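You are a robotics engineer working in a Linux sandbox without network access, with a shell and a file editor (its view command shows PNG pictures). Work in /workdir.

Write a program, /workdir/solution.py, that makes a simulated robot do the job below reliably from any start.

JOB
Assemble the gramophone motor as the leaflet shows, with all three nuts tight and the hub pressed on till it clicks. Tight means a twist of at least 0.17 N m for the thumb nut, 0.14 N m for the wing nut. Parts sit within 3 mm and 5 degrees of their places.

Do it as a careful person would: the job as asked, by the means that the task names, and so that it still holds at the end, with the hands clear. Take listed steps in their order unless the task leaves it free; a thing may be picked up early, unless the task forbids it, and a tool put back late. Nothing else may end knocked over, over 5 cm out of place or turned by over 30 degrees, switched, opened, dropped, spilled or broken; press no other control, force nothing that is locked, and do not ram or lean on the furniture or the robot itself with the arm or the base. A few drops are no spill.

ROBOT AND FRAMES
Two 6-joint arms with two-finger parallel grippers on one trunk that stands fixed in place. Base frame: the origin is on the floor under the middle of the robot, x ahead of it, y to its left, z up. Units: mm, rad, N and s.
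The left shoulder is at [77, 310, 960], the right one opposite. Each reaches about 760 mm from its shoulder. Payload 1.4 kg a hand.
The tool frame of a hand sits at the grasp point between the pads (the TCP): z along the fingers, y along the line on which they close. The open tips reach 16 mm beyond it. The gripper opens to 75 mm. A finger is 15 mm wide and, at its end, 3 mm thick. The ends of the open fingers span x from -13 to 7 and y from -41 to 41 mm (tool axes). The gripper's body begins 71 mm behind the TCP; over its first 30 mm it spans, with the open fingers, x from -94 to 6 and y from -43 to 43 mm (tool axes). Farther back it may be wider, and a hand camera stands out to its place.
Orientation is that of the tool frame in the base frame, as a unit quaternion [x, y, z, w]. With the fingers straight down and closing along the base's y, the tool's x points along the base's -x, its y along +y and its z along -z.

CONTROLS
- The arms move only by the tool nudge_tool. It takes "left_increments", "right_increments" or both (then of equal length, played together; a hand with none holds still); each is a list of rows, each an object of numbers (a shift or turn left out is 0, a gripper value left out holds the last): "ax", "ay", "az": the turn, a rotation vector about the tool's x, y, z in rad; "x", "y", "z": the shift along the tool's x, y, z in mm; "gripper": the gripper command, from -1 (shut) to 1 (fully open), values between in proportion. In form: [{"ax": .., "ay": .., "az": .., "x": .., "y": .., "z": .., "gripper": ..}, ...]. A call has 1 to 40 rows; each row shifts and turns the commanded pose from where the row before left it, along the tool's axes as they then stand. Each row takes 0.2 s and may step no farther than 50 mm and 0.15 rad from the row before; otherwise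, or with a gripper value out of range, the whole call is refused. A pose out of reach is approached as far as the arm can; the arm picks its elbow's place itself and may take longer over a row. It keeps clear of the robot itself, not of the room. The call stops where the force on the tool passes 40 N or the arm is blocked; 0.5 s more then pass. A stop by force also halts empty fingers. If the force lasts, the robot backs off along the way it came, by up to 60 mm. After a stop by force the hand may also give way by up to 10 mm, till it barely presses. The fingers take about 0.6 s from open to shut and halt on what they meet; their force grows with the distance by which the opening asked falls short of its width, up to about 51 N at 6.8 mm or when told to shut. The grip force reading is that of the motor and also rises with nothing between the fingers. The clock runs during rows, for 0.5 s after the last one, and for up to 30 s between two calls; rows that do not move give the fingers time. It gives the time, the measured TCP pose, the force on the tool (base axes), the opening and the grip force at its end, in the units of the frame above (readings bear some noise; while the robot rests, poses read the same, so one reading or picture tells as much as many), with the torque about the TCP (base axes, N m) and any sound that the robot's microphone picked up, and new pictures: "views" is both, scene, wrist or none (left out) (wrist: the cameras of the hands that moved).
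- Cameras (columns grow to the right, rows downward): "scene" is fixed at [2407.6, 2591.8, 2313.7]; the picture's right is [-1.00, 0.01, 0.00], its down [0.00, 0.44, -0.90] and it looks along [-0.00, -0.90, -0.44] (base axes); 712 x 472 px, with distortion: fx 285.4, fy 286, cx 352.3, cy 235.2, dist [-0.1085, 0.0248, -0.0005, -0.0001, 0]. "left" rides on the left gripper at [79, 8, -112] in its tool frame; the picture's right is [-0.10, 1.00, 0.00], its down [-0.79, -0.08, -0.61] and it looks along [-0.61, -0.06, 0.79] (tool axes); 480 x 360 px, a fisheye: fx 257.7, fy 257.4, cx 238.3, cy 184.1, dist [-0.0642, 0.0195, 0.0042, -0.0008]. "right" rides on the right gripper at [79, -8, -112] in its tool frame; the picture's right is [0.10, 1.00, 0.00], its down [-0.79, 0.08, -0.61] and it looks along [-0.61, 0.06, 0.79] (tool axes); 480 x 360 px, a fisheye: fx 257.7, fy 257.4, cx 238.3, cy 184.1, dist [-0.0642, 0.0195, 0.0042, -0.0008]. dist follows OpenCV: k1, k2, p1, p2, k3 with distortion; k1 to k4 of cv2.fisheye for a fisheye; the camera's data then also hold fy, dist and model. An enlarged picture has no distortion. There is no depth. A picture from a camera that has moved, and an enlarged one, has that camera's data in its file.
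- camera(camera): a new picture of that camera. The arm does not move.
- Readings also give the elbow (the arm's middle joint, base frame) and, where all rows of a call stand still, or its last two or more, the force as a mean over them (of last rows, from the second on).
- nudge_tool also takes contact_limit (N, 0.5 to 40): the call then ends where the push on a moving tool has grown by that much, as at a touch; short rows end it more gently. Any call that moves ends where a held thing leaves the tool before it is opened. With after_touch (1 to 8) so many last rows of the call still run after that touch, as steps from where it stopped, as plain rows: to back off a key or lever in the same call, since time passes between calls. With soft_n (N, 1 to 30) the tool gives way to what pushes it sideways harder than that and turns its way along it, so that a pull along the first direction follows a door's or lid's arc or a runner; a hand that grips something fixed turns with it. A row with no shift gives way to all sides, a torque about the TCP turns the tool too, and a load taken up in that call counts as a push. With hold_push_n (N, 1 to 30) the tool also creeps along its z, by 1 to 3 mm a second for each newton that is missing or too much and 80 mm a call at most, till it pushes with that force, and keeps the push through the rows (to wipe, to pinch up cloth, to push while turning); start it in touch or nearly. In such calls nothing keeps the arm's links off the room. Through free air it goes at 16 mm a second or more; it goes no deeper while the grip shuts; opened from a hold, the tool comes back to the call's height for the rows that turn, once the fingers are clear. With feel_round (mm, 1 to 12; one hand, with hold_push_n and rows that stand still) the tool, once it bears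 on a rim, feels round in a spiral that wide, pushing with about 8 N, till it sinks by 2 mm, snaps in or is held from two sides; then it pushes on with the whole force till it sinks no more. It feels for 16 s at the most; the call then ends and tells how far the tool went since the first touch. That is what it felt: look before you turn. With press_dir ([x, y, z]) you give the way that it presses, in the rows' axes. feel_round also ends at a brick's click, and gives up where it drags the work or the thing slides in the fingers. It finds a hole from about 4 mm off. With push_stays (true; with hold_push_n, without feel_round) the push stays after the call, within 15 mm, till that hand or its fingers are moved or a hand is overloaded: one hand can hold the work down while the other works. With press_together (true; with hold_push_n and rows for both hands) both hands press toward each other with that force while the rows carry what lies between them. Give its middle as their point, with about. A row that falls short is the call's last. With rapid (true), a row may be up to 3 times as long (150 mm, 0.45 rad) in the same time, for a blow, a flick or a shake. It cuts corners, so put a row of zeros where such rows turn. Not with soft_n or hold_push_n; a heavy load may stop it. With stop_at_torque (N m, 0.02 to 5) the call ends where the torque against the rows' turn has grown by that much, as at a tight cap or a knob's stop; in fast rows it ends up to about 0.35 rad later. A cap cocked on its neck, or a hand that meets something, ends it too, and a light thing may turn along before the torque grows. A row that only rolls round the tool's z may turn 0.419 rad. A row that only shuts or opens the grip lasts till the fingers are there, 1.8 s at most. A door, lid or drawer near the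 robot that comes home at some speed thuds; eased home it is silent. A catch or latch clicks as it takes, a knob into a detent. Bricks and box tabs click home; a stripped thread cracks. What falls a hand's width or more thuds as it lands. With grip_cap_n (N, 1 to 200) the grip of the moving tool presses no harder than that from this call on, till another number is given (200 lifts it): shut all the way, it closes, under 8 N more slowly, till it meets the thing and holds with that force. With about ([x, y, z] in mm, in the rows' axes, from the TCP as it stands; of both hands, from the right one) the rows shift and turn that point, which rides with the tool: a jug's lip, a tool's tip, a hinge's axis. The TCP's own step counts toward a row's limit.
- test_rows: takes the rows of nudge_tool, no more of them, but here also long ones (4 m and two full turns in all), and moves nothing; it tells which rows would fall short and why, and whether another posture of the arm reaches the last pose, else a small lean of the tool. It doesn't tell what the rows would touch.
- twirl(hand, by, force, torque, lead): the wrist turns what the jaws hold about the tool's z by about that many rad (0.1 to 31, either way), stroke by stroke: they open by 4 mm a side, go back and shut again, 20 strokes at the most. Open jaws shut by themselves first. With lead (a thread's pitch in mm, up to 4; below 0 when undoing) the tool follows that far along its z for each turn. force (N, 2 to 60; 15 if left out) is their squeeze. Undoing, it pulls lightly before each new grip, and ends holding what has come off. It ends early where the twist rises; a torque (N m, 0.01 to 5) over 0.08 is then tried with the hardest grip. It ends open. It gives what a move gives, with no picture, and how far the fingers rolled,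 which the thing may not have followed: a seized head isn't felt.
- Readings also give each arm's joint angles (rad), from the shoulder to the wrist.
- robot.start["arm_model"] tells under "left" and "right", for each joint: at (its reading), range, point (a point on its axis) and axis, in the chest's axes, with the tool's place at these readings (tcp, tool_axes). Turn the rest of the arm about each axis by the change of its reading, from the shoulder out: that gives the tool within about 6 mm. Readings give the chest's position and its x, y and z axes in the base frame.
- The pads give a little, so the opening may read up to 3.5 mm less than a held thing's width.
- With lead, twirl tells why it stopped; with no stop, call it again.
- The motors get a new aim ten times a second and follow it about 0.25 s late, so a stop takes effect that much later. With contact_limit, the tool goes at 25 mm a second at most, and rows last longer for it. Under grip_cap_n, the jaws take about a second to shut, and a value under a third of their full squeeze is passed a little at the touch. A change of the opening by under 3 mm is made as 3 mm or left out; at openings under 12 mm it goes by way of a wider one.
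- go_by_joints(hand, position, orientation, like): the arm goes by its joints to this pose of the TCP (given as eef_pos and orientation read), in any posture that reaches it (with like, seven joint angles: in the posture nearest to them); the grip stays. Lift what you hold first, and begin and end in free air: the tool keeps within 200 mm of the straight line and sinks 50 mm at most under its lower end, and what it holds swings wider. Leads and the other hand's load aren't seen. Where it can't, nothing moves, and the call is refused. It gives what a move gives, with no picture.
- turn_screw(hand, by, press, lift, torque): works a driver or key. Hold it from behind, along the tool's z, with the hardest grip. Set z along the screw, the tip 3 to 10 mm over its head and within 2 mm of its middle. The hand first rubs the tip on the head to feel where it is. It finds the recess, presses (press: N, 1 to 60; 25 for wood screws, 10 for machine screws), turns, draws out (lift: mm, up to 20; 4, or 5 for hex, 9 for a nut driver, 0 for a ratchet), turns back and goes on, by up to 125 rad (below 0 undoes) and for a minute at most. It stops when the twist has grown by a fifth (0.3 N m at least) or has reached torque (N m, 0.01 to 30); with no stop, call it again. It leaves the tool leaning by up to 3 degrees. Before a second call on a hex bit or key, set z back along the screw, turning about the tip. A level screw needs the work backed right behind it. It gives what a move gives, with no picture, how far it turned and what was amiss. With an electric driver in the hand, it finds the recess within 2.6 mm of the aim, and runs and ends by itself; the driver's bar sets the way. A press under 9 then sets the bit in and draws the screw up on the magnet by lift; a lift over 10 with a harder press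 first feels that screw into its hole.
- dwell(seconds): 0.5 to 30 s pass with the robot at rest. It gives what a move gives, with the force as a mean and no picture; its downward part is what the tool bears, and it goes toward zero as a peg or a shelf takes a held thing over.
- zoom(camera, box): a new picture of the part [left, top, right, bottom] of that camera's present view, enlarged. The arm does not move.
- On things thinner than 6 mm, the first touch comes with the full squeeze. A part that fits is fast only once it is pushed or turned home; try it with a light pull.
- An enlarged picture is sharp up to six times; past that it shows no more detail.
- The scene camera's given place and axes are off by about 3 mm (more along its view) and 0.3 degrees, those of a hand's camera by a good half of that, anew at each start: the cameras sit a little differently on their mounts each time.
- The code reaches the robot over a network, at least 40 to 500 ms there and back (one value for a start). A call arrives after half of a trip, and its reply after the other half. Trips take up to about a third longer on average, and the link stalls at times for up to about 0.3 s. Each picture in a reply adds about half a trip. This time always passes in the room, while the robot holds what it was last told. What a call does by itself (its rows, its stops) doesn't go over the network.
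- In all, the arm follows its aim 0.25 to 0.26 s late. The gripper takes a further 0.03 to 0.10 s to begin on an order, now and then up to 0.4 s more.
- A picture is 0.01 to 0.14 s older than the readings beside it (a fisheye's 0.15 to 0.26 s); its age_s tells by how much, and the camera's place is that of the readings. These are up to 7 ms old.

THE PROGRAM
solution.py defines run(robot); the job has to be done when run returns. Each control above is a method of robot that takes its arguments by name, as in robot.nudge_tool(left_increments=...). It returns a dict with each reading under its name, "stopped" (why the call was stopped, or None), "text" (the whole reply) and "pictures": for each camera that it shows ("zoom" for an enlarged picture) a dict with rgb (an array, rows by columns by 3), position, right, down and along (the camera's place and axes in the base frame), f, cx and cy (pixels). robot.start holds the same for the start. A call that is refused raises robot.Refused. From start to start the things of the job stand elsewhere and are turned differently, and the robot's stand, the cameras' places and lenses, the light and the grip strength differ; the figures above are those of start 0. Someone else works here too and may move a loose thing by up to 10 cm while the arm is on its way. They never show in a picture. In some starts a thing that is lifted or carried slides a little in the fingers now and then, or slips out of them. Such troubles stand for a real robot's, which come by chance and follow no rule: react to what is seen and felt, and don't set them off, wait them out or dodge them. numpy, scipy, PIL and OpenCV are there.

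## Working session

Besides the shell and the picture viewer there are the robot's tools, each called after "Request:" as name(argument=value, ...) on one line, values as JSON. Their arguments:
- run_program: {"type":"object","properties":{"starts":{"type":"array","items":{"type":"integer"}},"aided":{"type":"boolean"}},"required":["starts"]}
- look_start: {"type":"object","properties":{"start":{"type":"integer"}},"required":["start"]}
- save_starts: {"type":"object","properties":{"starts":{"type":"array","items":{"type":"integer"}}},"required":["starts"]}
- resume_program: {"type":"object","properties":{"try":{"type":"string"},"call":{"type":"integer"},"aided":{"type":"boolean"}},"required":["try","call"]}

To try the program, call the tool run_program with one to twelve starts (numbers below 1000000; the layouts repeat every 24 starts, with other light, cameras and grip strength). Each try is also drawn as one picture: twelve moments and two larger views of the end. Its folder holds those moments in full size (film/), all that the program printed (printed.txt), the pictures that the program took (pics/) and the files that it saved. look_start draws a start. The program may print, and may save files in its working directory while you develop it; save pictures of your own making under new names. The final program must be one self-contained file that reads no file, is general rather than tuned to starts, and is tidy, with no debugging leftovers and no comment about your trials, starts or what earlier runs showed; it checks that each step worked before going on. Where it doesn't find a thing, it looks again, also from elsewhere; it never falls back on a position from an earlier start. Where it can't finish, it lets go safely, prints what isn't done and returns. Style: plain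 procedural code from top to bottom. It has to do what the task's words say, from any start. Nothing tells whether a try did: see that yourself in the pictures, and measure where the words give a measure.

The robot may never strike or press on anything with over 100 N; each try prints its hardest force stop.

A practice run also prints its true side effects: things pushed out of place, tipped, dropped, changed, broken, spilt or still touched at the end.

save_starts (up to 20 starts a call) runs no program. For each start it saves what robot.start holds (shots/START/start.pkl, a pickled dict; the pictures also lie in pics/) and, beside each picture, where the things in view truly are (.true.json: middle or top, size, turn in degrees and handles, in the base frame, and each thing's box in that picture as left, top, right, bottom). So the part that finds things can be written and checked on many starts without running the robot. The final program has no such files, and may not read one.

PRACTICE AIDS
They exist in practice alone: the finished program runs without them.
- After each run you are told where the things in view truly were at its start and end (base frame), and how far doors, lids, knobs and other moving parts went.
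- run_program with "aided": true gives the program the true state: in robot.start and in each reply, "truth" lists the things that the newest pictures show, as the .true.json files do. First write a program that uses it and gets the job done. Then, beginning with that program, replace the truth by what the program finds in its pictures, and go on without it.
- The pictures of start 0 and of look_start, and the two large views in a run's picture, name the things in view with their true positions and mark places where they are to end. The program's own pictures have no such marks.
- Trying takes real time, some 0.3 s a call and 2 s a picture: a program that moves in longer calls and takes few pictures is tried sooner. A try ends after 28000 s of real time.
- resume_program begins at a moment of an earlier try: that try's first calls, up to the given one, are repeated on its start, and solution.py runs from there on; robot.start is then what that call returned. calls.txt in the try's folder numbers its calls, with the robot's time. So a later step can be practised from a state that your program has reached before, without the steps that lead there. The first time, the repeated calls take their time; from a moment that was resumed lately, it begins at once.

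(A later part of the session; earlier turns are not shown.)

```bash
cd /workdir && cat src/55_finding.py
```

```text
# ---------------------------------------------------------------- finding things

BENCH = (-182.0, 330.0, -480.0, 480.0)
LOOKOUTS = [(65, -260), (-110, -230), (-110, -30), (140, 80), (170, 280), (10, 270), (-110, 220), (-110, 30),
            (-90, -370), (-90, 370), (140, -90), (200, -330), (90, 400), (65, 50), (65, -50)]
PLATES = ('board', 'bed', 'peg board', 'bridge rest', 'bridge')      # a part may fall on top of these
SURE, LIKELY, POSSIBLE = 0.42, 0.24, 0.15                            # merits of a fit


def find_stand(name):
    """Finds the leaflet, the peg board or the bridge's rest, with the parts that are on it."""
    stand = job.things[name]
    group = joined([(stand.solid, np.eye(4))] + [(job.things[piece].solid, T) for piece, T in stand.load.items()])
    x, y, level = stand.region
    guesses = [shift(x + dx, y + dy, level) @ spin(yaw) for dx in (-70, 0, 70) for dy in (-70, 0, 70)
               for yaw in np.arange(-15, 16, 3) * DEG]
    for turn, dx, dy in ((0, 0, 0), (0.5, -40, 0), (-0.5, 0, 60), (0, -60, -60)):
        look_over(stand.hand, stand.lookout[0] + dx, stand.lookout[1] + dy, turn, stand.lookout[2])
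        view = wide_look(stand.hand)
        spread, blockers = (20, 20, 3, 0.01, 0.01, 0.1), [(assembly(), np.eye(4))]
        found = [grounded_at(view, T, level) for T in sweep(view, group, guesses, 50, 2.5, blockers)[:6]]
        result = best_fit([view], group, found, spread, search=6, blockers=blockers)
        result = fit([view], group, grounded_at(view, result.pose, level), spread, search=3, blockers=blockers)
        if result.score > 0.4:
            stand.pose = grounded_at(view, result.pose, level)
            for piece, T in stand.load.items():
                job.things[piece].pose = stand.pose @ T
            return True
    return False


def grounded_at(view, T, level):
    """The upright pose on a level that looks most like T."""
    return pose(p=on_level(view, project(view, T[:3, 3]), level)) @ spin(heading(T))


def known_shapes(margin, without=(), plates=True):
    """The things whose place is known, swollen by a margin; with their flat tops or without."""
    shapes = []
    for name, thing in job.things.items():
        if thing.pose is not None and name not in ('board', *without):
            m = swollen(thing.solid, margin)
            m.hulls = m.hulls[1:] if name in PLATES and not plates else m.hulls
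            shapes.append((m, thing.pose))
    return shapes


def is_occupied(point, without=()):
    """Tells whether a known thing that is more than a pin takes up the place."""
    around, shapes = point + 5 * spokes(np.arange(6) * np.pi / 3), known_shapes(0, without)
    return sum(any(touches(m, apply(inv(T), [place]), 2) for m, T in shapes) for place in around) > 2


def odd_spots(view, on_plates):
    """Places on the bench that show edges of more than one direction and are not a known thing's,
    the plainest first."""
    xs, ys = np.arange(*BENCH[:2], 2.0), np.arange(*BENCH[2:], 2.0)
    grid = np.stack(np.meshgrid(xs, ys, BOARD_TOP, indexing='ij'), -1)[:, :, 0]
    pixels = project(view, grid).astype(np.float32)
    free = cv2.remap(view.keep, pixels, None, cv2.INTER_NEAREST) > 0
    free &= np.linalg.norm(grid - view.camera[:3, 3], axis=2) < 430
    free[free] = in_sight(view, grid[free], known_shapes(3, plates=not on_plates))
    free = cv2.erode(free.astype(np.uint8), np.ones((5, 5)))
    plan = cv2.remap(np.log(view.smooth + 30), pixels, None, cv2.INTER_LINEAR)
    gx, gy = (cv2.Sobel(plan, -1, dx, 1 - dx, scale=0.125) * free[..., None] for dx in (1, 0))
    xx, xy, yy = (cv2.GaussianBlur(term.sum(2), (0, 0), 4) for term in (gx * gx, gx * gy, gy * gy))
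    odd = np.sqrt(np.maximum((xx + yy) / 2 - np.hypot((xx - yy) / 2, xy), 0))
    peaks = (odd == cv2.dilate(odd, np.ones((13, 13)))) & (odd > 0.07)
    corners = np.vstack([apply(T, corners_of(m)) for m, T in standing_things()])
    corners = on_level(view, project(view, corners), BOARD_TOP)
    apart = np.linalg.norm(grid[peaks][:, None] - corners, axis=2).min(1)
    return grid[peaks][np.argsort(-odd[peaks] * np.clip(apart / 20, 0.3, 1))]


def floors_for(names):
    """Two reliefs of the other things: a part that lies on them keeps over the first and meets the second."""
    return [relief(standing_things(['unexplored', *names]), margin) for margin in (-7, 4)]


def way_to_floor(m, T, ray, floors):
    """How far the solid has to move along the ray to neither stick in the floor nor hang over it."""
    steps = np.arange(-60, 60, 0.5)
    points = apply(T, np.vstack([corners_of(m), m.edges[::8, POINT]])) + steps[:, None, None] * ray
    steps = steps[(clearance(floors[0], points) > -0.3) & (clearance(floors[1], points) < 0.3)]
    return min(steps, key=abs, default=60.0)


def nearest_like(thing, A, B):
    """Of the poses in which a part looks as at A, the one that is turned least from B."""
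    A = max((A @ like for like in thing.likes), key=lambda T: np.trace(T[:3, :3].T @ B[:3, :3]))
    return pose(turn_onto(B[:3, 2], A[:3, 2]) @ B[:3, :3], A[:3, 3]) if is_round(thing) else A


def alike(thing, A, B, distance, angle):
    if np.linalg.norm(middle_of(thing.solid, A) - middle_of(thing.solid, B)) > distance:
        return False
    return np.linalg.norm(untwist(nearest_like(thing, A, B) @ inv(B))[3:]) < angle


def candidates(view, name, middle, any_way, floors):
    """Poses around a point in which the part's outline suits the picture: as it was last seen and as
    it lies on a level floor or, with any_way, tipped over a step and turned any way."""
    thing, blockers, found = job.things[name], blockers_of(name), []
    m, ray, size = thing.solid, unit(middle - view.camera[:3, 3]), size_of(thing.solid)

    def add(turns, count, **options):
        poses = [pose(R, middle - middle_of(m, pose(R))) for R in turns]
        poses = sweep(view, m, poses, 14 + size / 3, size / 55, blockers, **options)
        found.extend(islice((T for T in poses if not any(alike(thing, T, other, 5, 0.25) for other in found)), count))

    if not any_way:
        if thing.pose is not None:
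            found.append(sweep(view, m, [thing.pose], 8, size / 55, blockers)[0])
            add([thing.pose[:3, :3]], 1)
        for side, _ in rests(name):
            count = 1 if is_round(thing) and abs(side[2]) > 0.99 else int(max(36, size / 2))
            add([rot(2 * np.pi * i / count * UP) @ turn_onto(side, -UP) for i in range(count)], 1)
        return found
    around = spokes(np.arange(24) * np.pi / 12)
    uphill = level_under(floors[1], middle + (size / 3 + 14) * around) @ around
    if is_round(thing) and np.linalg.norm(uphill) > 10:
        for flat in (0, np.pi):
            add([rot((flat + tilt) * unit(np.cross(uphill, UP))) for tilt in np.arange(10, 70, 4) * DEG], 2)
    if is_round(thing):
        sides = spokes(np.arange(0.1, np.pi, 0.17))[:, [1, 2, 0]]
    else:
        levels = (np.arange(120) + 0.5) / 60 - 1
        sides = spokes(np.arange(120) * 2.4) * np.sqrt(1 - levels ** 2)[:, None] + np.outer(levels, UP)
    add([turn_onto(side, -ray) for side in sides], 3 if is_round(thing) else 5, rolls=np.arange(30) * np.pi / 15)
    return found


def rested(view, name, T, floors):
    """Fits of a part near the pose T: as it is, and settled on a side. The merit counts how likely it lies so."""
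    thing, blockers, results = job.things[name], blockers_of(name), []
    m, middle, side = thing.solid, middle_of(thing.solid, T), settled(thing, -T[2, :3])
    ray, uneven = unit(middle - view.camera[:3, 3]), np.ptp(level_under(floors[1], apply(T, corners_of(m)))) > 5
    ways = [(T, 0.15, -0.05 if uneven else -0.2)]
    if angle_between(side, -T[2, :3]) < 0.5:
        flat = turned(T, turn_onto(T[:3, :3] @ side, -UP), middle)
        shaky = not any(slant > 0 and same_side(thing, side, rest) for rest, slant in rests(name))
        ways.append((flat, 0.01, -0.08 * shaky) if abs(side[2]) > 0.99 else (flat, 0.03, -0.02 - 0.08 * shaky))
    for start, tilt, bonus in ways:
        result = fit([view], m, start, (8, 8, 8, tilt, tilt, 0.2), search=1.5, blockers=blockers)
        step = way_to_floor(m, result.pose, ray, floors)
        result.pose, result.name = pose(p=(step - np.clip(0.4 * step, -2, 2)) * ray) @ result.pose, name
        result.merit = result.score + bonus - 0.03 * (T[2, 2] < -0.5) - (step / 45) ** 2
        results.append(result)
    return results


def without_others(view, names, stray):
    """The view without the other known things, except within stray mm of where a named part was last seen."""
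    coarse = np.indices(np.array(view.keep.shape[::-1]) // 4).reshape(2, -1).T * 4 + 1.5
    ends = on_level(view, coarse, TABLE_TOP - 5)
    clear = in_sight(view, ends, known_shapes(2, names, plates=False))
    for thing in (job.things[name] for name in names):
        if thing.pose is not None:
            clear |= in_sight(view, ends) & behind(view, swollen(thing.solid, stray), thing.pose, ends)
    clear = cv2.resize(clear.reshape(view.keep.shape[1] // 4, -1).T.astype(np.float32), view.keep.shape[::-1])
    return SimpleNamespace(**{**vars(view), 'keep': view.keep * clear})


def open_sides(view, result):
    """In how many of twelve directions from its middle a fitted part meets no edge; a hidden side counts half."""
    edges = outline_in_phase(view, job.things[result.name].solid, result.pose, blockers_of(result.name))
    if len(edges) == 0:
        return 12
    u, v = (project(view, apply(result.pose, edges[:, POINT])) - project(view, result.middle)).T
    sides = np.floor(np.arctan2(v, u) * 6 / np.pi).astype(int) % 12
    total, found = (np.bincount(sides, share * edges[:, CREASE], 12)
                    for share in (1, matches(view, edges, result.pose, 1.3)[2]))
    return (found < result.score * total / 4).sum() + (total == 0).sum() / 2


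def looks_blue(view, points):
    u, v = np.clip(project(view, points), 0, np.array(view.keep.shape[::-1]) - 1).astype(int).T
    red, _, blue = np.median(view.smooth[v, u], axis=0)
    return blue > 1.2 * red


def doubt_about(view, result, marks):
    """How much less a fit counts for the marks close around it that it leaves unexplained, and for its open
    sides. The pawl's plain outline suits many a corner, so its colour counts as well."""
    m = job.things[result.name].solid
    inner, outer = (behind(view, swollen(m, by), result.pose, marks) for by in (3.5, 14))
    unexplained = (outer & ~inner).sum()
    off_colour = result.name == 'pawl' and not looks_blue(view, (apply(result.pose, corners_of(m)) + result.middle) / 2)
    return (0.6 * unexplained / (unexplained + max(inner.sum(), 3 * result.found) + 20)
            + 0.07 * max(0, open_sides(view, result) - 1) + 0.3 * off_colour)


def recognise(whole_view, names, spot, stray=10):
    """The best fit of any of the named parts that lies at the spot, or None."""
    eye, floors, results = whole_view.camera[:3, 3], floors_for(names), []
    longest = max(42, *(job.things[name].longest + 12 for name in names))
    view, pixels = without_lines(without_others(whole_view, names, stray), longest / pixel_size(whole_view, spot))
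    marks = on_level(view, pixels, TABLE_TOP - 5)
    marks = marks[in_sight(view, marks, known_shapes(4, names))]
    sight_line = eye + np.arange(70, 1500)[:, None] * unit(spot - eye)
    drops = sight_line[:, 2] - np.minimum(level_under(floors[0], sight_line), 105)
    for any_way in (False, True):
        for name in names:
            m, blockers = job.things[name].solid, blockers_of(name)
            middle = sight_line[np.argmax(drops < min(size_of(m) / 6, 15))]
            for T in candidates(view, name, middle, any_way, floors):
                rough = fit([view], m, T, (10, 10, 8, 0.3, 0.3, 0.3), search=size_of(m) / 25, blockers=blockers)
                for result in rested(view, name, rough.pose, floors) if rough.score > 0.2 else []:
                    result.middle = middle_of(m, result.pose)
                    result.merit -= doubt_about(whole_view, result, marks)
                    if not is_occupied(result.middle, names):
                        results.append(result)
        if any(result.merit > SURE + 0.06 for result in results):
            break
    return max(results, key=lambda result: result.merit, default=None)


def identify(hand, names, spot, stray=10):
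    """Looks closely at a spot. Gives the fit of the named part that may lie there, or None."""
    view = look(hand, spot, max(size_of(job.things[name].solid) for name in names) + 25 + 2 * stray)
    result = recognise(view, names, spot, stray)
    return result if result is not None and result.merit > POSSIBLE else None


def nearer_hand(x, y):
    return min(HANDS, key=lambda hand: np.hypot(*apply(job.bases[hand], shoulder(hand))[:2] - (x, y)))


def second_look(names, point, turn, stray=10):
    """Looks at a point from close by, turned so far from the arm's direction. Gives what is seen, or None."""
    hand = nearer_hand(*point[:2])
    look_over(hand, *point[:2], turn * HANDS[hand], 200, point[2])
    result = identify(hand, names, point, stray)
    return result if result is not None and result.merit > LIKELY else None


def same_place(a, b):
    return np.linalg.norm(a.middle - b.middle) < 15


def search_for(names, lookouts, on_plates):
    """Looks for loose parts from one lookout after another, and then from other sides. What is not
    plain at first sight is looked at again."""
    for turn, distance in ((0, 290), (0.7, 250), (-0.7, 250)):
        looked_at = np.zeros((0, 3))
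        for x, y in lookouts:
            hand, doubts = nearer_hand(x, y), []
            look_over(hand, x, y, turn, distance)
            view = wide_look(hand)
            for spot in odd_spots(view, on_plates)[:8]:
                fresh = (np.linalg.norm(looked_at - spot, axis=1) < 14).sum() < 2
                if unknown(names) and fresh and in_sight(view, spot[None], known_shapes(8, plates=not on_plates))[0]:
                    looked_at, result = np.vstack([looked_at, spot]), identify(hand, unknown(names), spot)
                    if result is not None and result.merit > SURE:
                        job.things[result.name].pose = result.pose
                    elif result is not None and not any(same_place(result, other) for other in doubts):
                        doubts.append(result)
            for doubt in sorted(doubts, key=lambda doubt: -doubt.merit):
                if unknown(names) and not is_occupied(doubt.middle):
                    result = second_look(unknown(names), doubt.middle, 0.6 - turn)
                    if result is not None and (result.merit > SURE or same_place(result, doubt)):
                        job.things[result.name].pose = result.pose
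            if not unknown(names):
                return
    raise Stuck('not found: ' + ', '.join(unknown(names)))


def unknown(names):
    return [name for name in names if job.things[name].pose is None]


def stand_of(name):
    return next((stand for stand in job.stands if name in job.things[stand].load), None)


def find_on_top(name, point):
    """Looks from one side after another for a part that may have fallen onto the tall things under
    a point. Tells whether two looks show it in the same place."""
    thing, level = job.things[name], level_under(relief(standing_things([name]), 10), point)
    if level < BOARD_TOP + 30:
        return False
    middle, sights = np.r_[point[:2], min(point[2], level + 8)], []
    thing.pose = pose(p=middle - middle_of(thing.solid, np.eye(4)))
    for turn in (0, 0.6, -0.6, 1.2, -1.2, 0.3):
        result = second_look([name], middle_of(thing.solid, thing.pose), turn, stray=30)
        if result is not None:
            agreed = any(alike(thing, result.pose, sight.pose, 10, 0.4) for sight in sights)
            sights.append(result)
            thing.pose = (result if agreed else max(sights, key=lambda sight: sight.merit)).pose
            if agreed:
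                return True
    return False


def bridge_in(views, x, y):
    """The best fit of the upright bridge near a place, to all the views. Its holes count fourfold."""
    m, blockers = job.things['bridge'].solid, [(assembly(), np.eye(4))]
    spread, results = (20, 20, 20, 0.2, 0.2, 0.2), []
    m = with_edges(m, np.vstack([m.edges] + 3 * [m.edges[(abs(m.edges[:, :2]) < (15, 110)).all(1)]]))
    lies = [(10 + 116 * abs(pitch), pitch) for pitch in (0, 0.22, -0.22, 0.45, -0.45)] + [(100, 0)]
    guesses = [shift(x, y, level) @ spin(yaw) @ pose(rot([pitch, 0, 0]))
               for yaw in np.arange(0, 360, 4) * DEG for level, pitch in lies]
    for view in views:
        found = sweep(view, m, guesses, 110, 2.5, blockers)[:10]
        rough = best_fit([view], m, found, spread, search=8, blockers=blockers)
        for yaw in (0, np.pi):
            result = fit(views, m, rough.pose @ spin(yaw), spread, search=6, blockers=blockers)
            result.score = score_in(views, m, result.pose, blockers)
            results.append(result)
    return max(results, key=lambda result: result.score)


def score_in(views, m, T, blockers=()):
    return np.mean([fit([view], m, T, (2, 2, 2, 0.01, 0.01, 0.01), blockers=blockers).score for view in views])


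def find_bridge(places):
    """Many edges are as straight as the bridge's, so views from three sides have to agree on it, and show its pins."""
    thing = job.things['bridge']
    pins = with_edges(thing.solid, thing.solid.edges[thing.solid.edges[:, 2] > 9])
    for x, y in places:
        hand, views = nearer_hand(x, y), []
        for turn in (-0.6, 0, 0.6):
            look_over(hand, x, y, turn, 330)
            views.append(look(hand, (x, y, 20), 400))
        result = bridge_in(views, x, y)
        near = np.linalg.norm(result.pose[:2, 3] - (x, y)) < 110
        if near and result.score > 0.5 and score_in(views, pins, result.pose) > 0.12:
            thing.pose = result.pose
            return
    raise Stuck('the bridge was not found lying with its pins up')


def find_again(name, point):
    """Finds a part that is missed, beginning around the point where it was last known to be.
    A stand near that point may have moved as well, with the part or without it."""
    print('Looking for the', name)
    thing = job.things[name]
    for stand in ('peg board', 'bridge rest'):
        before, load = job.things[stand].pose, job.things[stand].load
        if np.linalg.norm(before[:2, 3] - point[:2]) < 220 and find_stand(stand):
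            motion = untwist(inv(before) @ job.things[stand].pose)
            if name in load and np.linalg.norm(motion * [1, 1, 1, 0, 0, 100]) > 12:
                return
        load.pop(name, None)
    if name != 'bridge' and find_on_top(name, point):
        return
    thing.pose = None
    places = [point[:2] + way for way in ((0, 0), (-70, 0), (0, 80), (0, -80))]
    places += sorted(LOOKOUTS, key=lambda place: np.linalg.norm(place - point[:2]))
    if name == 'bridge':
        find_bridge(places)
    else:
        search_for([name], places, on_plates=True)


def look_again(name, turn):
    """Makes sure of how a part lies, from another side."""
    thing = job.things[name]
    middle = middle_of(thing.solid, thing.pose)
    result = None if name == 'bridge' else second_look([name], middle, turn)
    if result is None:
        find_again(name, middle)
    else:
        thing.pose = result.pose


def survey():
    """Learns the arms' errors and where everything lies."""
    for hand in HANDS:
        calibrate(hand)
        for name in job.stands:
            if job.things[name].hand == hand and not find_stand(name):
                raise Stuck(f'the {name} was not found')
    search_for(unknown(job.parts), LOOKOUTS, on_plates=False)
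    del job.things['unexplored']
    left, right = job.things['left thumb nut'], job.things['right thumb nut']
    left.pose, right.pose = sorted([left.pose, right.pose], key=lambda T: -T[1, 3])
```

```bash
cd /workdir && tmp/g 055_start198 199 300 "." 200 | grep -v travel | head -50
```

```text
[199] DROP second wheel [85. -123. 67.]
[202] FIND second wheel [84.54 -122.2 94.4 ]
[204] ov84 stand peg board True score 0.62 [69.4 -263.9 15.2] head -0 tilt 0 d [-4. 4. -0.] yaw -90.0 tilt 0
[206] ov85 spots [(142, -132), (214, -242), (284, -254), (-48, 136), (176, -250), (56, -112), (-50, -112), (-146, 136), (2, -154), (-144, 4)]
[207] ov86 id right -> True (second wheel merit 0.36 score 0.46 [120.8 -149.5 26.3] head -155 tilt 75 d [0. 1. -3.] yaw -10.0 tilt 75)
[208] ov87 id right -> False 
[209] ov88 id right -> False (second wheel merit -1.89 score 0.29 [312. -254.1 -48.8] head 165 tilt 140 d [-191. 105. 72.] yaw -10.0 tilt 75)
[210] ov89 id right -> False 
[211] ov90 id right -> False 
[212] ov91 id right -> False 
[213] ov92 id right -> False 
[215] ov93 id right -> False (second wheel merit -1.39 score 0.15 [74. -150.9 26.4] head -119 tilt 180 d [47. 2. -3.] yaw -10.0 tilt 75)
[217] ov94 spots [(140, -130), (108, -134), (178, -128), (-148, -14), (54, -112), (-50, -114), (-50, 134), (-150, 136), (4, -152)]
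[218] ov95 id right -> False 
[219] ov96 id right -> False 
[220] ov97 id right -> False (second wheel merit -0.35 score 0.29 [115.9 -146.9 24.3] head 4 tilt 71 d [5. -2. -1.] yaw -10.0 tilt 75)
[221] ov98 id right -> False 
[222] ov99 id right -> False 
[223] ov100 id right -> False 
[224] ov101 id right -> False 
[226] ov102 spots [(146, -138), (214, -244), (106, -138), (178, -154), (254, -252), (56, 134), (136, -156), (-50, 134), (58, -114), (-46, -110), (0, -154), (-146, 138)]
[227] ov103 id right -> False 
[228] ov104 id right -> False 
[229] ov105 id right -> False 
[230] ov106 id right -> False 
[231] ov107 id right -> False (second wheel merit -2.36 score 0.20 [30.9 124.6 -34.3] head -17 tilt 62 d [90. -274. 57.] yaw -10.0 tilt 75)
[232] ov108 id right -> False 
[234] ov109 spots [(146, -110), (218, -240), (112, -136), (278, -240), (-46, -110), (60, -112), (138, -162)]
[235] ov110 id right -> False 
[236] ov111 id right -> False 
[237] ov112 id right -> True (second wheel merit 0.32 score 0.39 [124.4 -150.9 27.6] head -148 tilt 67 d [-3. 2. -5.] yaw -10.0 tilt 75)
[239] ov113 id right -> False 
[241] ov114 spots [(158, -134), (300, -262), (230, -246), (38, -40), (-38, 140), (-74, 98), (70, 138), (256, -250), (-18, -60), (20, -84), (68, -114), (-20, -32)]
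[242] ov115 id right -> False (second wheel merit 0.11 score 0.27 [135.4 -148.8 25. ] head -167 tilt 78 d [-14. -0. -2.] yaw -10.0 tilt 75)
[243] ov116 id right -> False 
[244] ov117 id right -> False 
[245] ov118 id right -> False 
[246] ov119 id right -> False 
[247] ov120 id right -> False 
[248] ov121 id right -> False (second wheel merit -2.52 score 0.22 [33.6 155.1 -41.7] head -1 tilt 39 d [87. -304. 65.] yaw -10.0 tilt 75)
[249] ov122 id right -> False 
[251] ov123 spots [(150, -140), (220, -246), (112, -138), (184, -156), (248, -250), (-44, 134), (-44, -116), (140, -158), (-182, 36), (-144, -10), (-150, 8), (180, -252)]
[252] ov124 id right -> False 
[253] ov125 id right -> False 
[255] ov126 spots [(-44, -110), (220, -236), (62, -110), (148, -170), (-138, -12), (-20, -22), (-20, -50), (42, 16), (-30, 22)]
[256] ov127 id right -> False 
[257] ov128 id right -> False 
[260] ov129 spots [(10, 220), (8, 174), (192, 160), (24, 162), (214, 258), (-48, 116), (56, 114), (-2, -158), (-48, -132)]
[261] ov130 id left -> False 
[262] ov131 id left -> False 
```

```bash
cd /workdir && cat tmp/mont.py | head -30; python3 tmp/mont.py 055_start198 3 86 95 96 97 103 112 2>&1 | tail -2; cat tmp/t52.py; cat tmp/f35.py
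```

```text
import sys,cv2,numpy as np
# mont.py run cols n1 n2 ...   (overlay numbers)  -> tmp/m.jpg
run,cols=sys.argv[1],int(sys.argv[2]); w=1600//cols; ims=[]
for a in sys.argv[3:]:
    r=run
    if ':' in a: r,a=a.split(':')
    ns=range(int(a.split('-')[0]),int(a.split('-')[1])+1) if '-' in a and a[0].isdigit() and '.' not in a else [a]
    for n in ns:
        im=cv2.imread(f'/workdir/runs/{r}/ov_{int(n):03d}.jpg' if str(n).isdigit() else f'/workdir/runs/{r}/{n}')
        ims.append(cv2.resize(im,(w,w*im.shape[0]//im.shape[1]),interpolation=cv2.INTER_AREA))
while len(ims)%cols: ims.append(np.zeros_like(ims[0]))
rows=[]
for i in range(0,len(ims),cols):
    H=max(x.shape[0] for x in ims[i:i+cols]); rows.append(np.hstack([np.vstack([x,np.zeros((H-x.shape[0],w,3),np.uint8)]) for x in ims[i:i+cols]]))
cv2.imwrite('/workdir/tmp/m.jpg',np.vstack(rows),[cv2.IMWRITE_JPEG_QUALITY,88])
exec(open('/workdir/tmp/f35.py').read())
run='052_start169'; n='ratchet'; m=job.things[n].solid; ims=[]
_rested=rested
def rested(view,name,T,floors):
    rs=_rested(view,name,T,floors)
    for r in rs: print('     ',middle_of(m,r.pose).round(0),f'tilt {angle_between(r.pose[:3,2],UP)/DEG:.0f} score {r.score:.2f} merit {r.merit:.2f}')
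    return rs
for call,spot,txt in ids(run):
    if call in (748,752,758):
        v=load(run,call); T=pose(rot([0,16*DEG,0])); T=pose(p=np.array([12,23,92])-middle_of(m,T))@T
        r=fit([v],m,T,(3,3,3,.1,.1,.3),blockers=blockers_of(n)); print(call,'true fit',round(r.score,2),middle_of(m,r.pose),'spot',spot)
        v2,px=without_lines(without_others(v,[n],30),max(42,job.things[n].longest+12)/pixel_size(v,spot))
        print('   masked',round(fit([v2],m,r.pose,(3,3,3,.1,.1,.3),blockers=blockers_of(n)).score,2))
        v3=SimpleNamespace(**{**vars(v2),'rgb':(v.rgb*(0.4+0.6*v2.keep[...,None])).astype(np.uint8)})
        ims.append(draw(v3,[(m,r.pose)],blockers=blockers_of(n)))
        recognise(v,[n],spot,30)
sheet(ims,3,'/workdir/tmp/m.jpg',530)
exec(open('/workdir/tmp/dev.py').read())
import re
TRUE_NAMES = {'barrel': 'spring barrel', 'spindle': 'turntable spindle', 'brake': 'speed brake', 'left pillar': 'pillar', 'right pillar': 'pillar', 'bridge': 'motor bridge',
              'left thumb nut': 'thumb nut', 'right thumb nut': 'thumb nut', 'ratchet': 'ratchet wheel', 'hub': 'turntable hub'}
_L={}
def log(run):
    if run not in _L: _L[run]=pickle.load(open(f'/workdir/runs/{run}/log.pkl','rb'))['pics']
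    return _L[run]
def origin(run):
    for p in log(run):
        for t in p['truth'] or []:
            if t['name']=='motor bed': return np.array([t['centre'][0],t['centre'][1],752.])
def base_things():
    parts, stands = make_parts(), make_stands()
    job.parts, job.stands, job.things = list(parts), list(stands), {**parts, **stands}
    for name, m in (('bed', make_bed()), ('board', make_board()), ('unexplored', make_unexplored())):
        job.things[name] = SimpleNamespace(solid=m, pose=np.eye(4), fixed=name == 'bed')
    job.unex=job.things['unexplored']
base_things()
def load(run,call,mirror=False):
    i,p=[(i,p) for i,p in enumerate(log(run)) if p['call']==call][0]
    fn=sorted([x for x in glob.glob(f'/workdir/runs/{run}/pics/*.png') if '/000_' not in x],key=lambda x:int(x.split('/')[-1].split('_')[0]))[i-len(log(run))]
    job.things['unexplored']=job.unex
    for n in list(job.things):
        if n in p['poses']: job.things[n].pose,job.things[n].fixed=p['poses'][n]
        else: del job.things[n]
    if p['wide']:
        import json
        raw=cv2.imread(fn)[:,:,::-1]
        j=json.load(open(fn[:-3]+'json'))
        job.lenses={p['hand']:j}
        f, centre = 330.0, (560.0, 300.0)
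        u, v = np.meshgrid(np.arange(1120.0), np.arange(520.0))
        source = fisheye_pixels(p['hand'], np.dstack([u - centre[0], v - centre[1], np.full(u.shape, f)]))
        rgb = cv2.remap(np.ascontiguousarray(raw), source.astype(np.float32), None, cv2.INTER_CUBIC, borderMode=cv2.BORDER_REPLICATE)
    else: rgb=np.ascontiguousarray(cv2.imread(fn)[:,:,::-1])
    view=make_view(rgb,p['f'],p['centre'],p['camera']); view.tool=p['tool']; view.hand=p['hand']
    view.blockers=[(make_hand(p['gap']),view.tool)]
    if p['wide']:
        fm=source-(239.5,179.5); view.keep*=(abs(fm)<(238,178)).all(2)&(np.linalg.norm(fm,axis=2)<262)
    view.truth=p['truth']; view.O=origin(run)
    return view
def truth_of(view,name,c):
    ts=[t for t in view.truth or [] if t['name']==TRUE_NAMES.get(name,name)]
    if not ts: return 'unseen'
    t=min(ts,key=lambda t:np.linalg.norm(t['centre']-view.O-c))
    return f"d {(t['centre']-view.O-c).round(0)} yaw {t['yaw']} tilt {t['tilt']}"
def ids(run):
    out=[]
    for l in open(f'/workdir/runs/{run}/printed.txt'):
        m=re.match(r'\[(\d+) .*identify (left|right) .*?\[\s*([-\d. ]+)\] -> (.*)',l)
        if m: out.append((int(m[1]),np.array(m[3].split(),float),m[4].strip()))
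    return out
```

View /workdir/tmp/m.jpg

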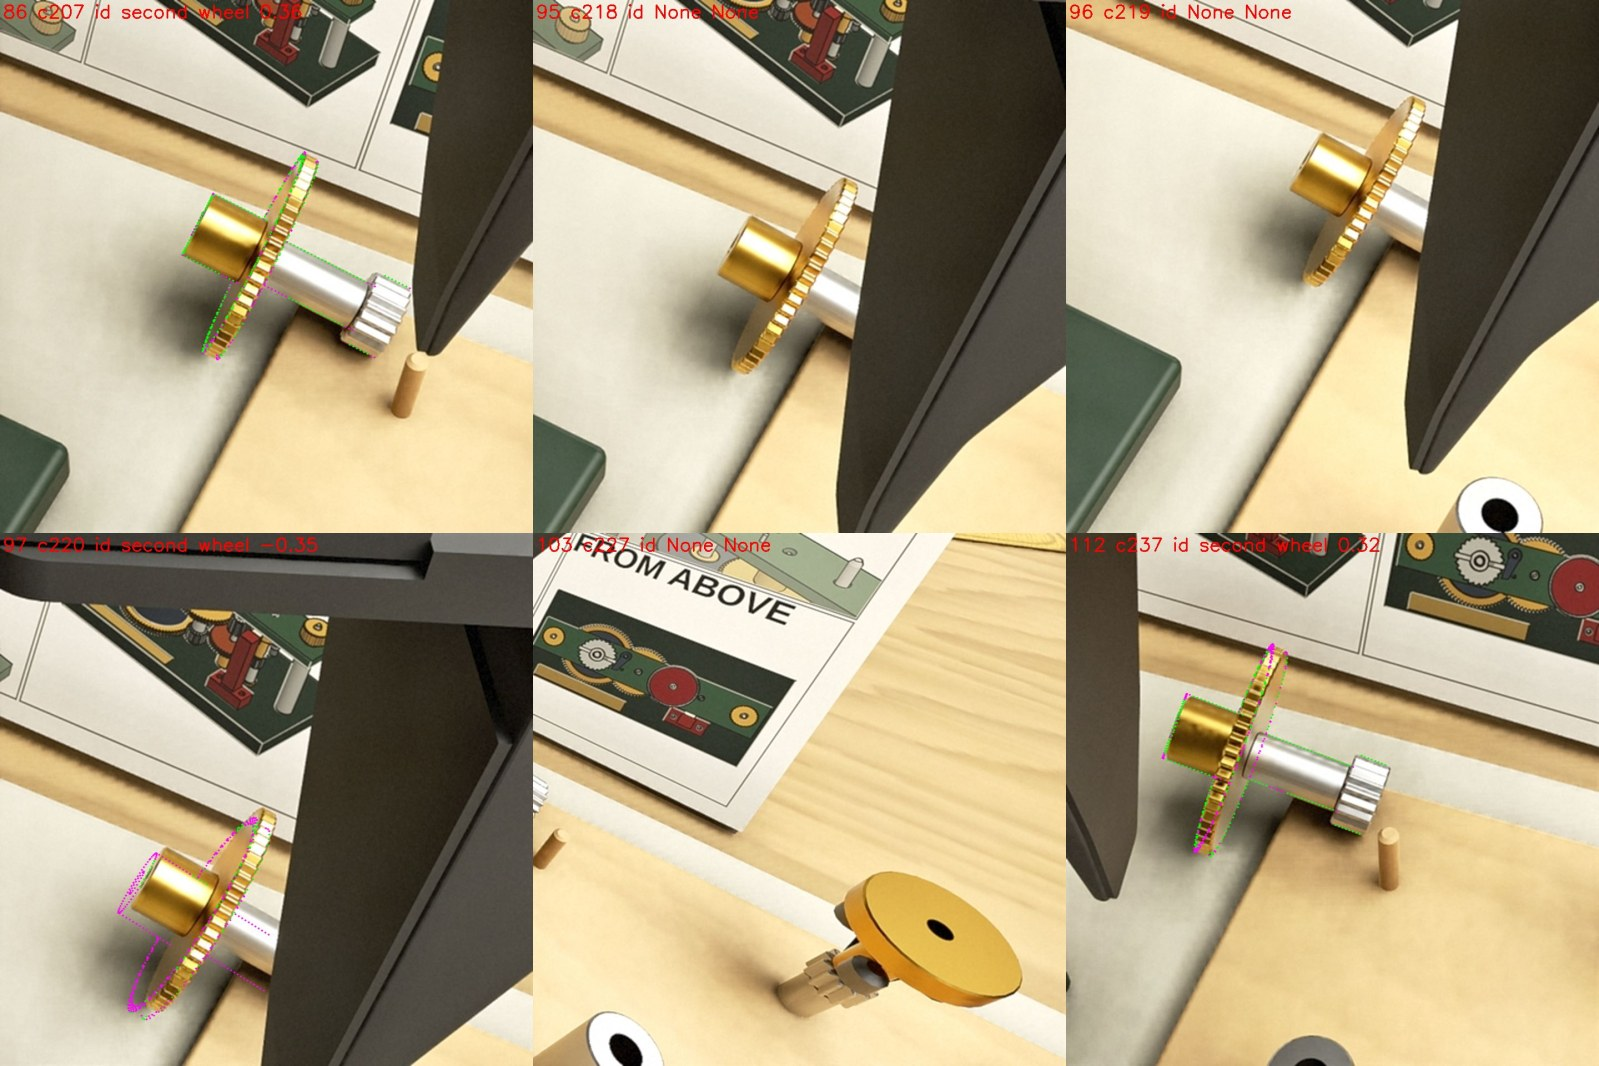

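```bash
cd /workdir && python3 tmp/mont.py 055_start198 3 93 113 115 2>&1 | tail -2; tmp/f 055_start198 213 216 200; tmp/f 055_start198 237 240 200; cat src/50_survey.py
```

```text
[213 t=338] ov92 identify right ['second wheel'] [-146. 136. 0.] -> False 
[214 t=350] travel right miss [0.2 -1.7 -4.5 -0.5 0.3 -0.5] gap 74.7 
[215 t=350] ov93 identify right ['second wheel'] [120.83 -149.52 26.31] -> False (second wheel merit -1.39 score 0.15 [74. -150.9 26.4] head -119 tilt 180 TRUE [121. -149. 23.] d [47. 2. -3.] yaw -10.
[216 t=354] travel right miss [-0.9 1.3 0.8 0.1 0. 0.3] gap 74.7 
[237 t=374] ov112 identify right ['second wheel'] [138. -162. 0.] -> True (second wheel merit 0.32 score 0.39 [124.4 -150.9 27.6] head -148 tilt 67 TRUE [121. -149. 23.] d [-3. 2. -5.] yaw -10.0 tilt 
[238 t=381] travel right miss [-1.5 0.1 -5. -0.5 0.4 -0.3] gap 74.7 
[239 t=381] ov113 identify right ['second wheel'] [124.43 -150.87 27.55] -> False 
[240 t=384] travel right miss [-0.9 0.7 0.9 0. 0. 0.3] gap 74.7 


# ---------------------------------------------------------------- getting to know the bench

def assembly():
    """The bed with what has been built on it."""
    return joined([(thing.solid, thing.pose) for thing in job.things.values() if thing.fixed])


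def best_fit(views, m, poses, spread, **options):
    return max((fit(views, m, T, spread, **options) for T in poses), key=lambda result: result.score)


def fit_fingers(hand):
    """Finds how the camera sits on the hand, from where it sees the open fingers."""
    view = in_tool_frame(look(hand, apply(tool_pose(hand), (0, 0, -4)), 135))
    view.blockers = []
    outlines, eye = make_finger_outlines(gap_of(hand)), view.camera[:3, 3]
    result = fit([view], outlines, sweep(view, outlines, [np.eye(4)], 7, 0.5)[0], (2, 2, 2, 0.003, 0.003, 0.003),
                 pivot=eye, search=1.5, prior=np.eye(4))
    if result.score > 0.5:
        job.mounts[hand] = inv(result.pose) @ job.mounts[hand]
    return result.score > 0.5


def sight_bed(hand, doubt):
    """Looks at the bed from where the hand is; doubt is how many mm it may seem to be off."""
    bed, middle = assembly(), np.array([0.0, 0.0, 30.0])
    view = look(hand, middle, 270 + doubt)
    eye, turn = view.camera[:3, 3], doubt / 400
    guesses = [twist(np.r_[unit(middle - eye) * depth, 0, 0, yaw], middle)
               for depth in np.linspace(-1, 1, 3) * doubt / 3 for yaw in np.linspace(-turn, turn, 5)]
    result = best_fit([view], bed, sweep(view, bed, guesses, doubt + 3, 1.2)[:3], (20, 20, 20, 0.1, 0.1, 0.1),
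                      pivot=middle, search=2.5)
    result = fit([view], bed, result.pose, (20, 20, 20, 0.1, 0.1, 0.1), pivot=middle, search=1.5)
    if result.score > 0.45:
        note_sight(view, result, rounds=3)
    return result.score > 0.45


def find_bed(hand):
    """Looks over the bench from one place after another till the bed is seen."""
    bed, side = assembly(), HANDS[hand]
    for x, y, yaw in ((380, 90, -0.3), (360, -10, -0.5), (380, 220, 0), (300, 90, 0), (420, 130, -1.2)):
        glide(hand, [job.bases[hand] @ pose(downward(yaw * side, 0.15), (x, y * side, 990))], gap=FULL_GAP)
        view = wide_look(hand)
        ahead = view.tool[:3, 3] * [1, 1, 0] + [60, 0, 0]
        guesses = [pose(p=ahead + [0, across, height]) @ spin(yaw)
                   for across in (-130, 0, 130) for height in (-20, 0, 20) for yaw in np.arange(-16, 17, 4) * DEG]
        found = [sweep(view, bed, guesses[i:i + 27], 130, 2.0)[:3] for i in (0, 27, 54)]
        result = best_fit([view], bed, sum(found, []), (20, 20, 20, 0.08, 0.08, 0.08), search=5)
        if result.score > 0.35:
            before = list(job.sights), job.errors
            note_sight(view, result, rounds=4)
            if sight_bed(hand, 12) and fit_fingers(hand):
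                return
            job.sights, job.errors = before
            update_estimate(0)
    raise Stuck('the motor bed was not found')


def viewpoint(hand, target, yaw, lean, distance):
    """The pose from which the camera sees the target, distance mm away and just short of the fingertips."""
    R = downward(yaw, lean)
    mount = mount_of(hand)
    return pose(R, target - R @ (mount[:3, 3] + distance * unit([0, 0, 45] - mount[:3, 3])))


def well_over(hand, goal):
    """The pose, or one as near as the empty hand reaches that is well over all things."""
    room = clearance(relief(standing_things(), 15), apply(drawn_in(hand, goal), hand_points(FULL_GAP)))
    return shift(0, 0, max(0, 20 - room)) @ goal


def look_from(hand, goal):
    travel(hand, well_over(hand, goal), gap=FULL_GAP)


def share_hidden(hand, tool, point):
    """The share of the room close around a point that the motor hides from the hand's camera, but not from above."""
    around, motor = point + 15 * spokes(np.arange(12) * np.pi / 6), assembly()
    eye = apply(tool, mount_of(hand)[:3, 3])
    return (hidden(motor, eye, around) & ~hidden(motor, point + 900 * UP, around)).mean()


def steepest_viewpoint(hand, point, turn, distance):
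    goals = [viewpoint(hand, point, bearing(hand, point) + turn, lean, distance) for lean in np.arange(-15, 46, 5) * DEG]
    return next((goal for goal in goals if room_in_joints(joints_for(hand, goal)) > 0.03), goals[-1])


def look_over(hand, x, y, turn=0.0, distance=290, level=BOARD_TOP + 6):
    """Takes the camera to where it sees the bench around a point, as steeply as the arm reaches. It is
    turned so far from the arm's direction, or as much otherwise as it takes to see past the motor."""
    options, target = [], np.array([x, y, max(level - 20, BOARD_TOP)])
    for angle in sorted([turn, *np.linspace(-1.8, 1.8, 13)], key=lambda angle: abs(angle - turn)):
        goal = steepest_viewpoint(hand, target, angle, distance)
        options.append((share_hidden(hand, drawn_in(hand, well_over(hand, goal)), np.array([x, y, level])), goal))
        if options[-1][0] < 0.2:
            break
    look_from(hand, min(options, key=lambda option: option[0])[1])


def bearing(hand, point):
    x, y, _ = point - apply(job.bases[hand], shoulder(hand))
    return np.arctan2(y, x)


def calibrate(hand):
    """Looks at the bed with the wrist turned many ways, to learn the arm's errors."""
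    for other in HANDS:
        if other != hand:
            park(other)
    find_bed(hand)
    middle, side, seen = np.array([0.0, 0.0, 30.0]), HANDS[hand], 0
    for turn, lean, distance, doubt in ((50, 20, 330, 40), (90, 10, 320, 30), (45, 45, 300, 20), (0, 0, 310, 15),
                                        (-10, 40, 280, 12), (-55, 25, 290, 12), (-90, 15, 300, 12)):
        look_from(hand, viewpoint(hand, middle, bearing(hand, middle) + turn * side * DEG, lean * DEG, distance))
        seen += sight_bed(hand, doubt)
    if seen < 4:
        raise Stuck(f'the {hand} camera does not show the bed well enough')
```

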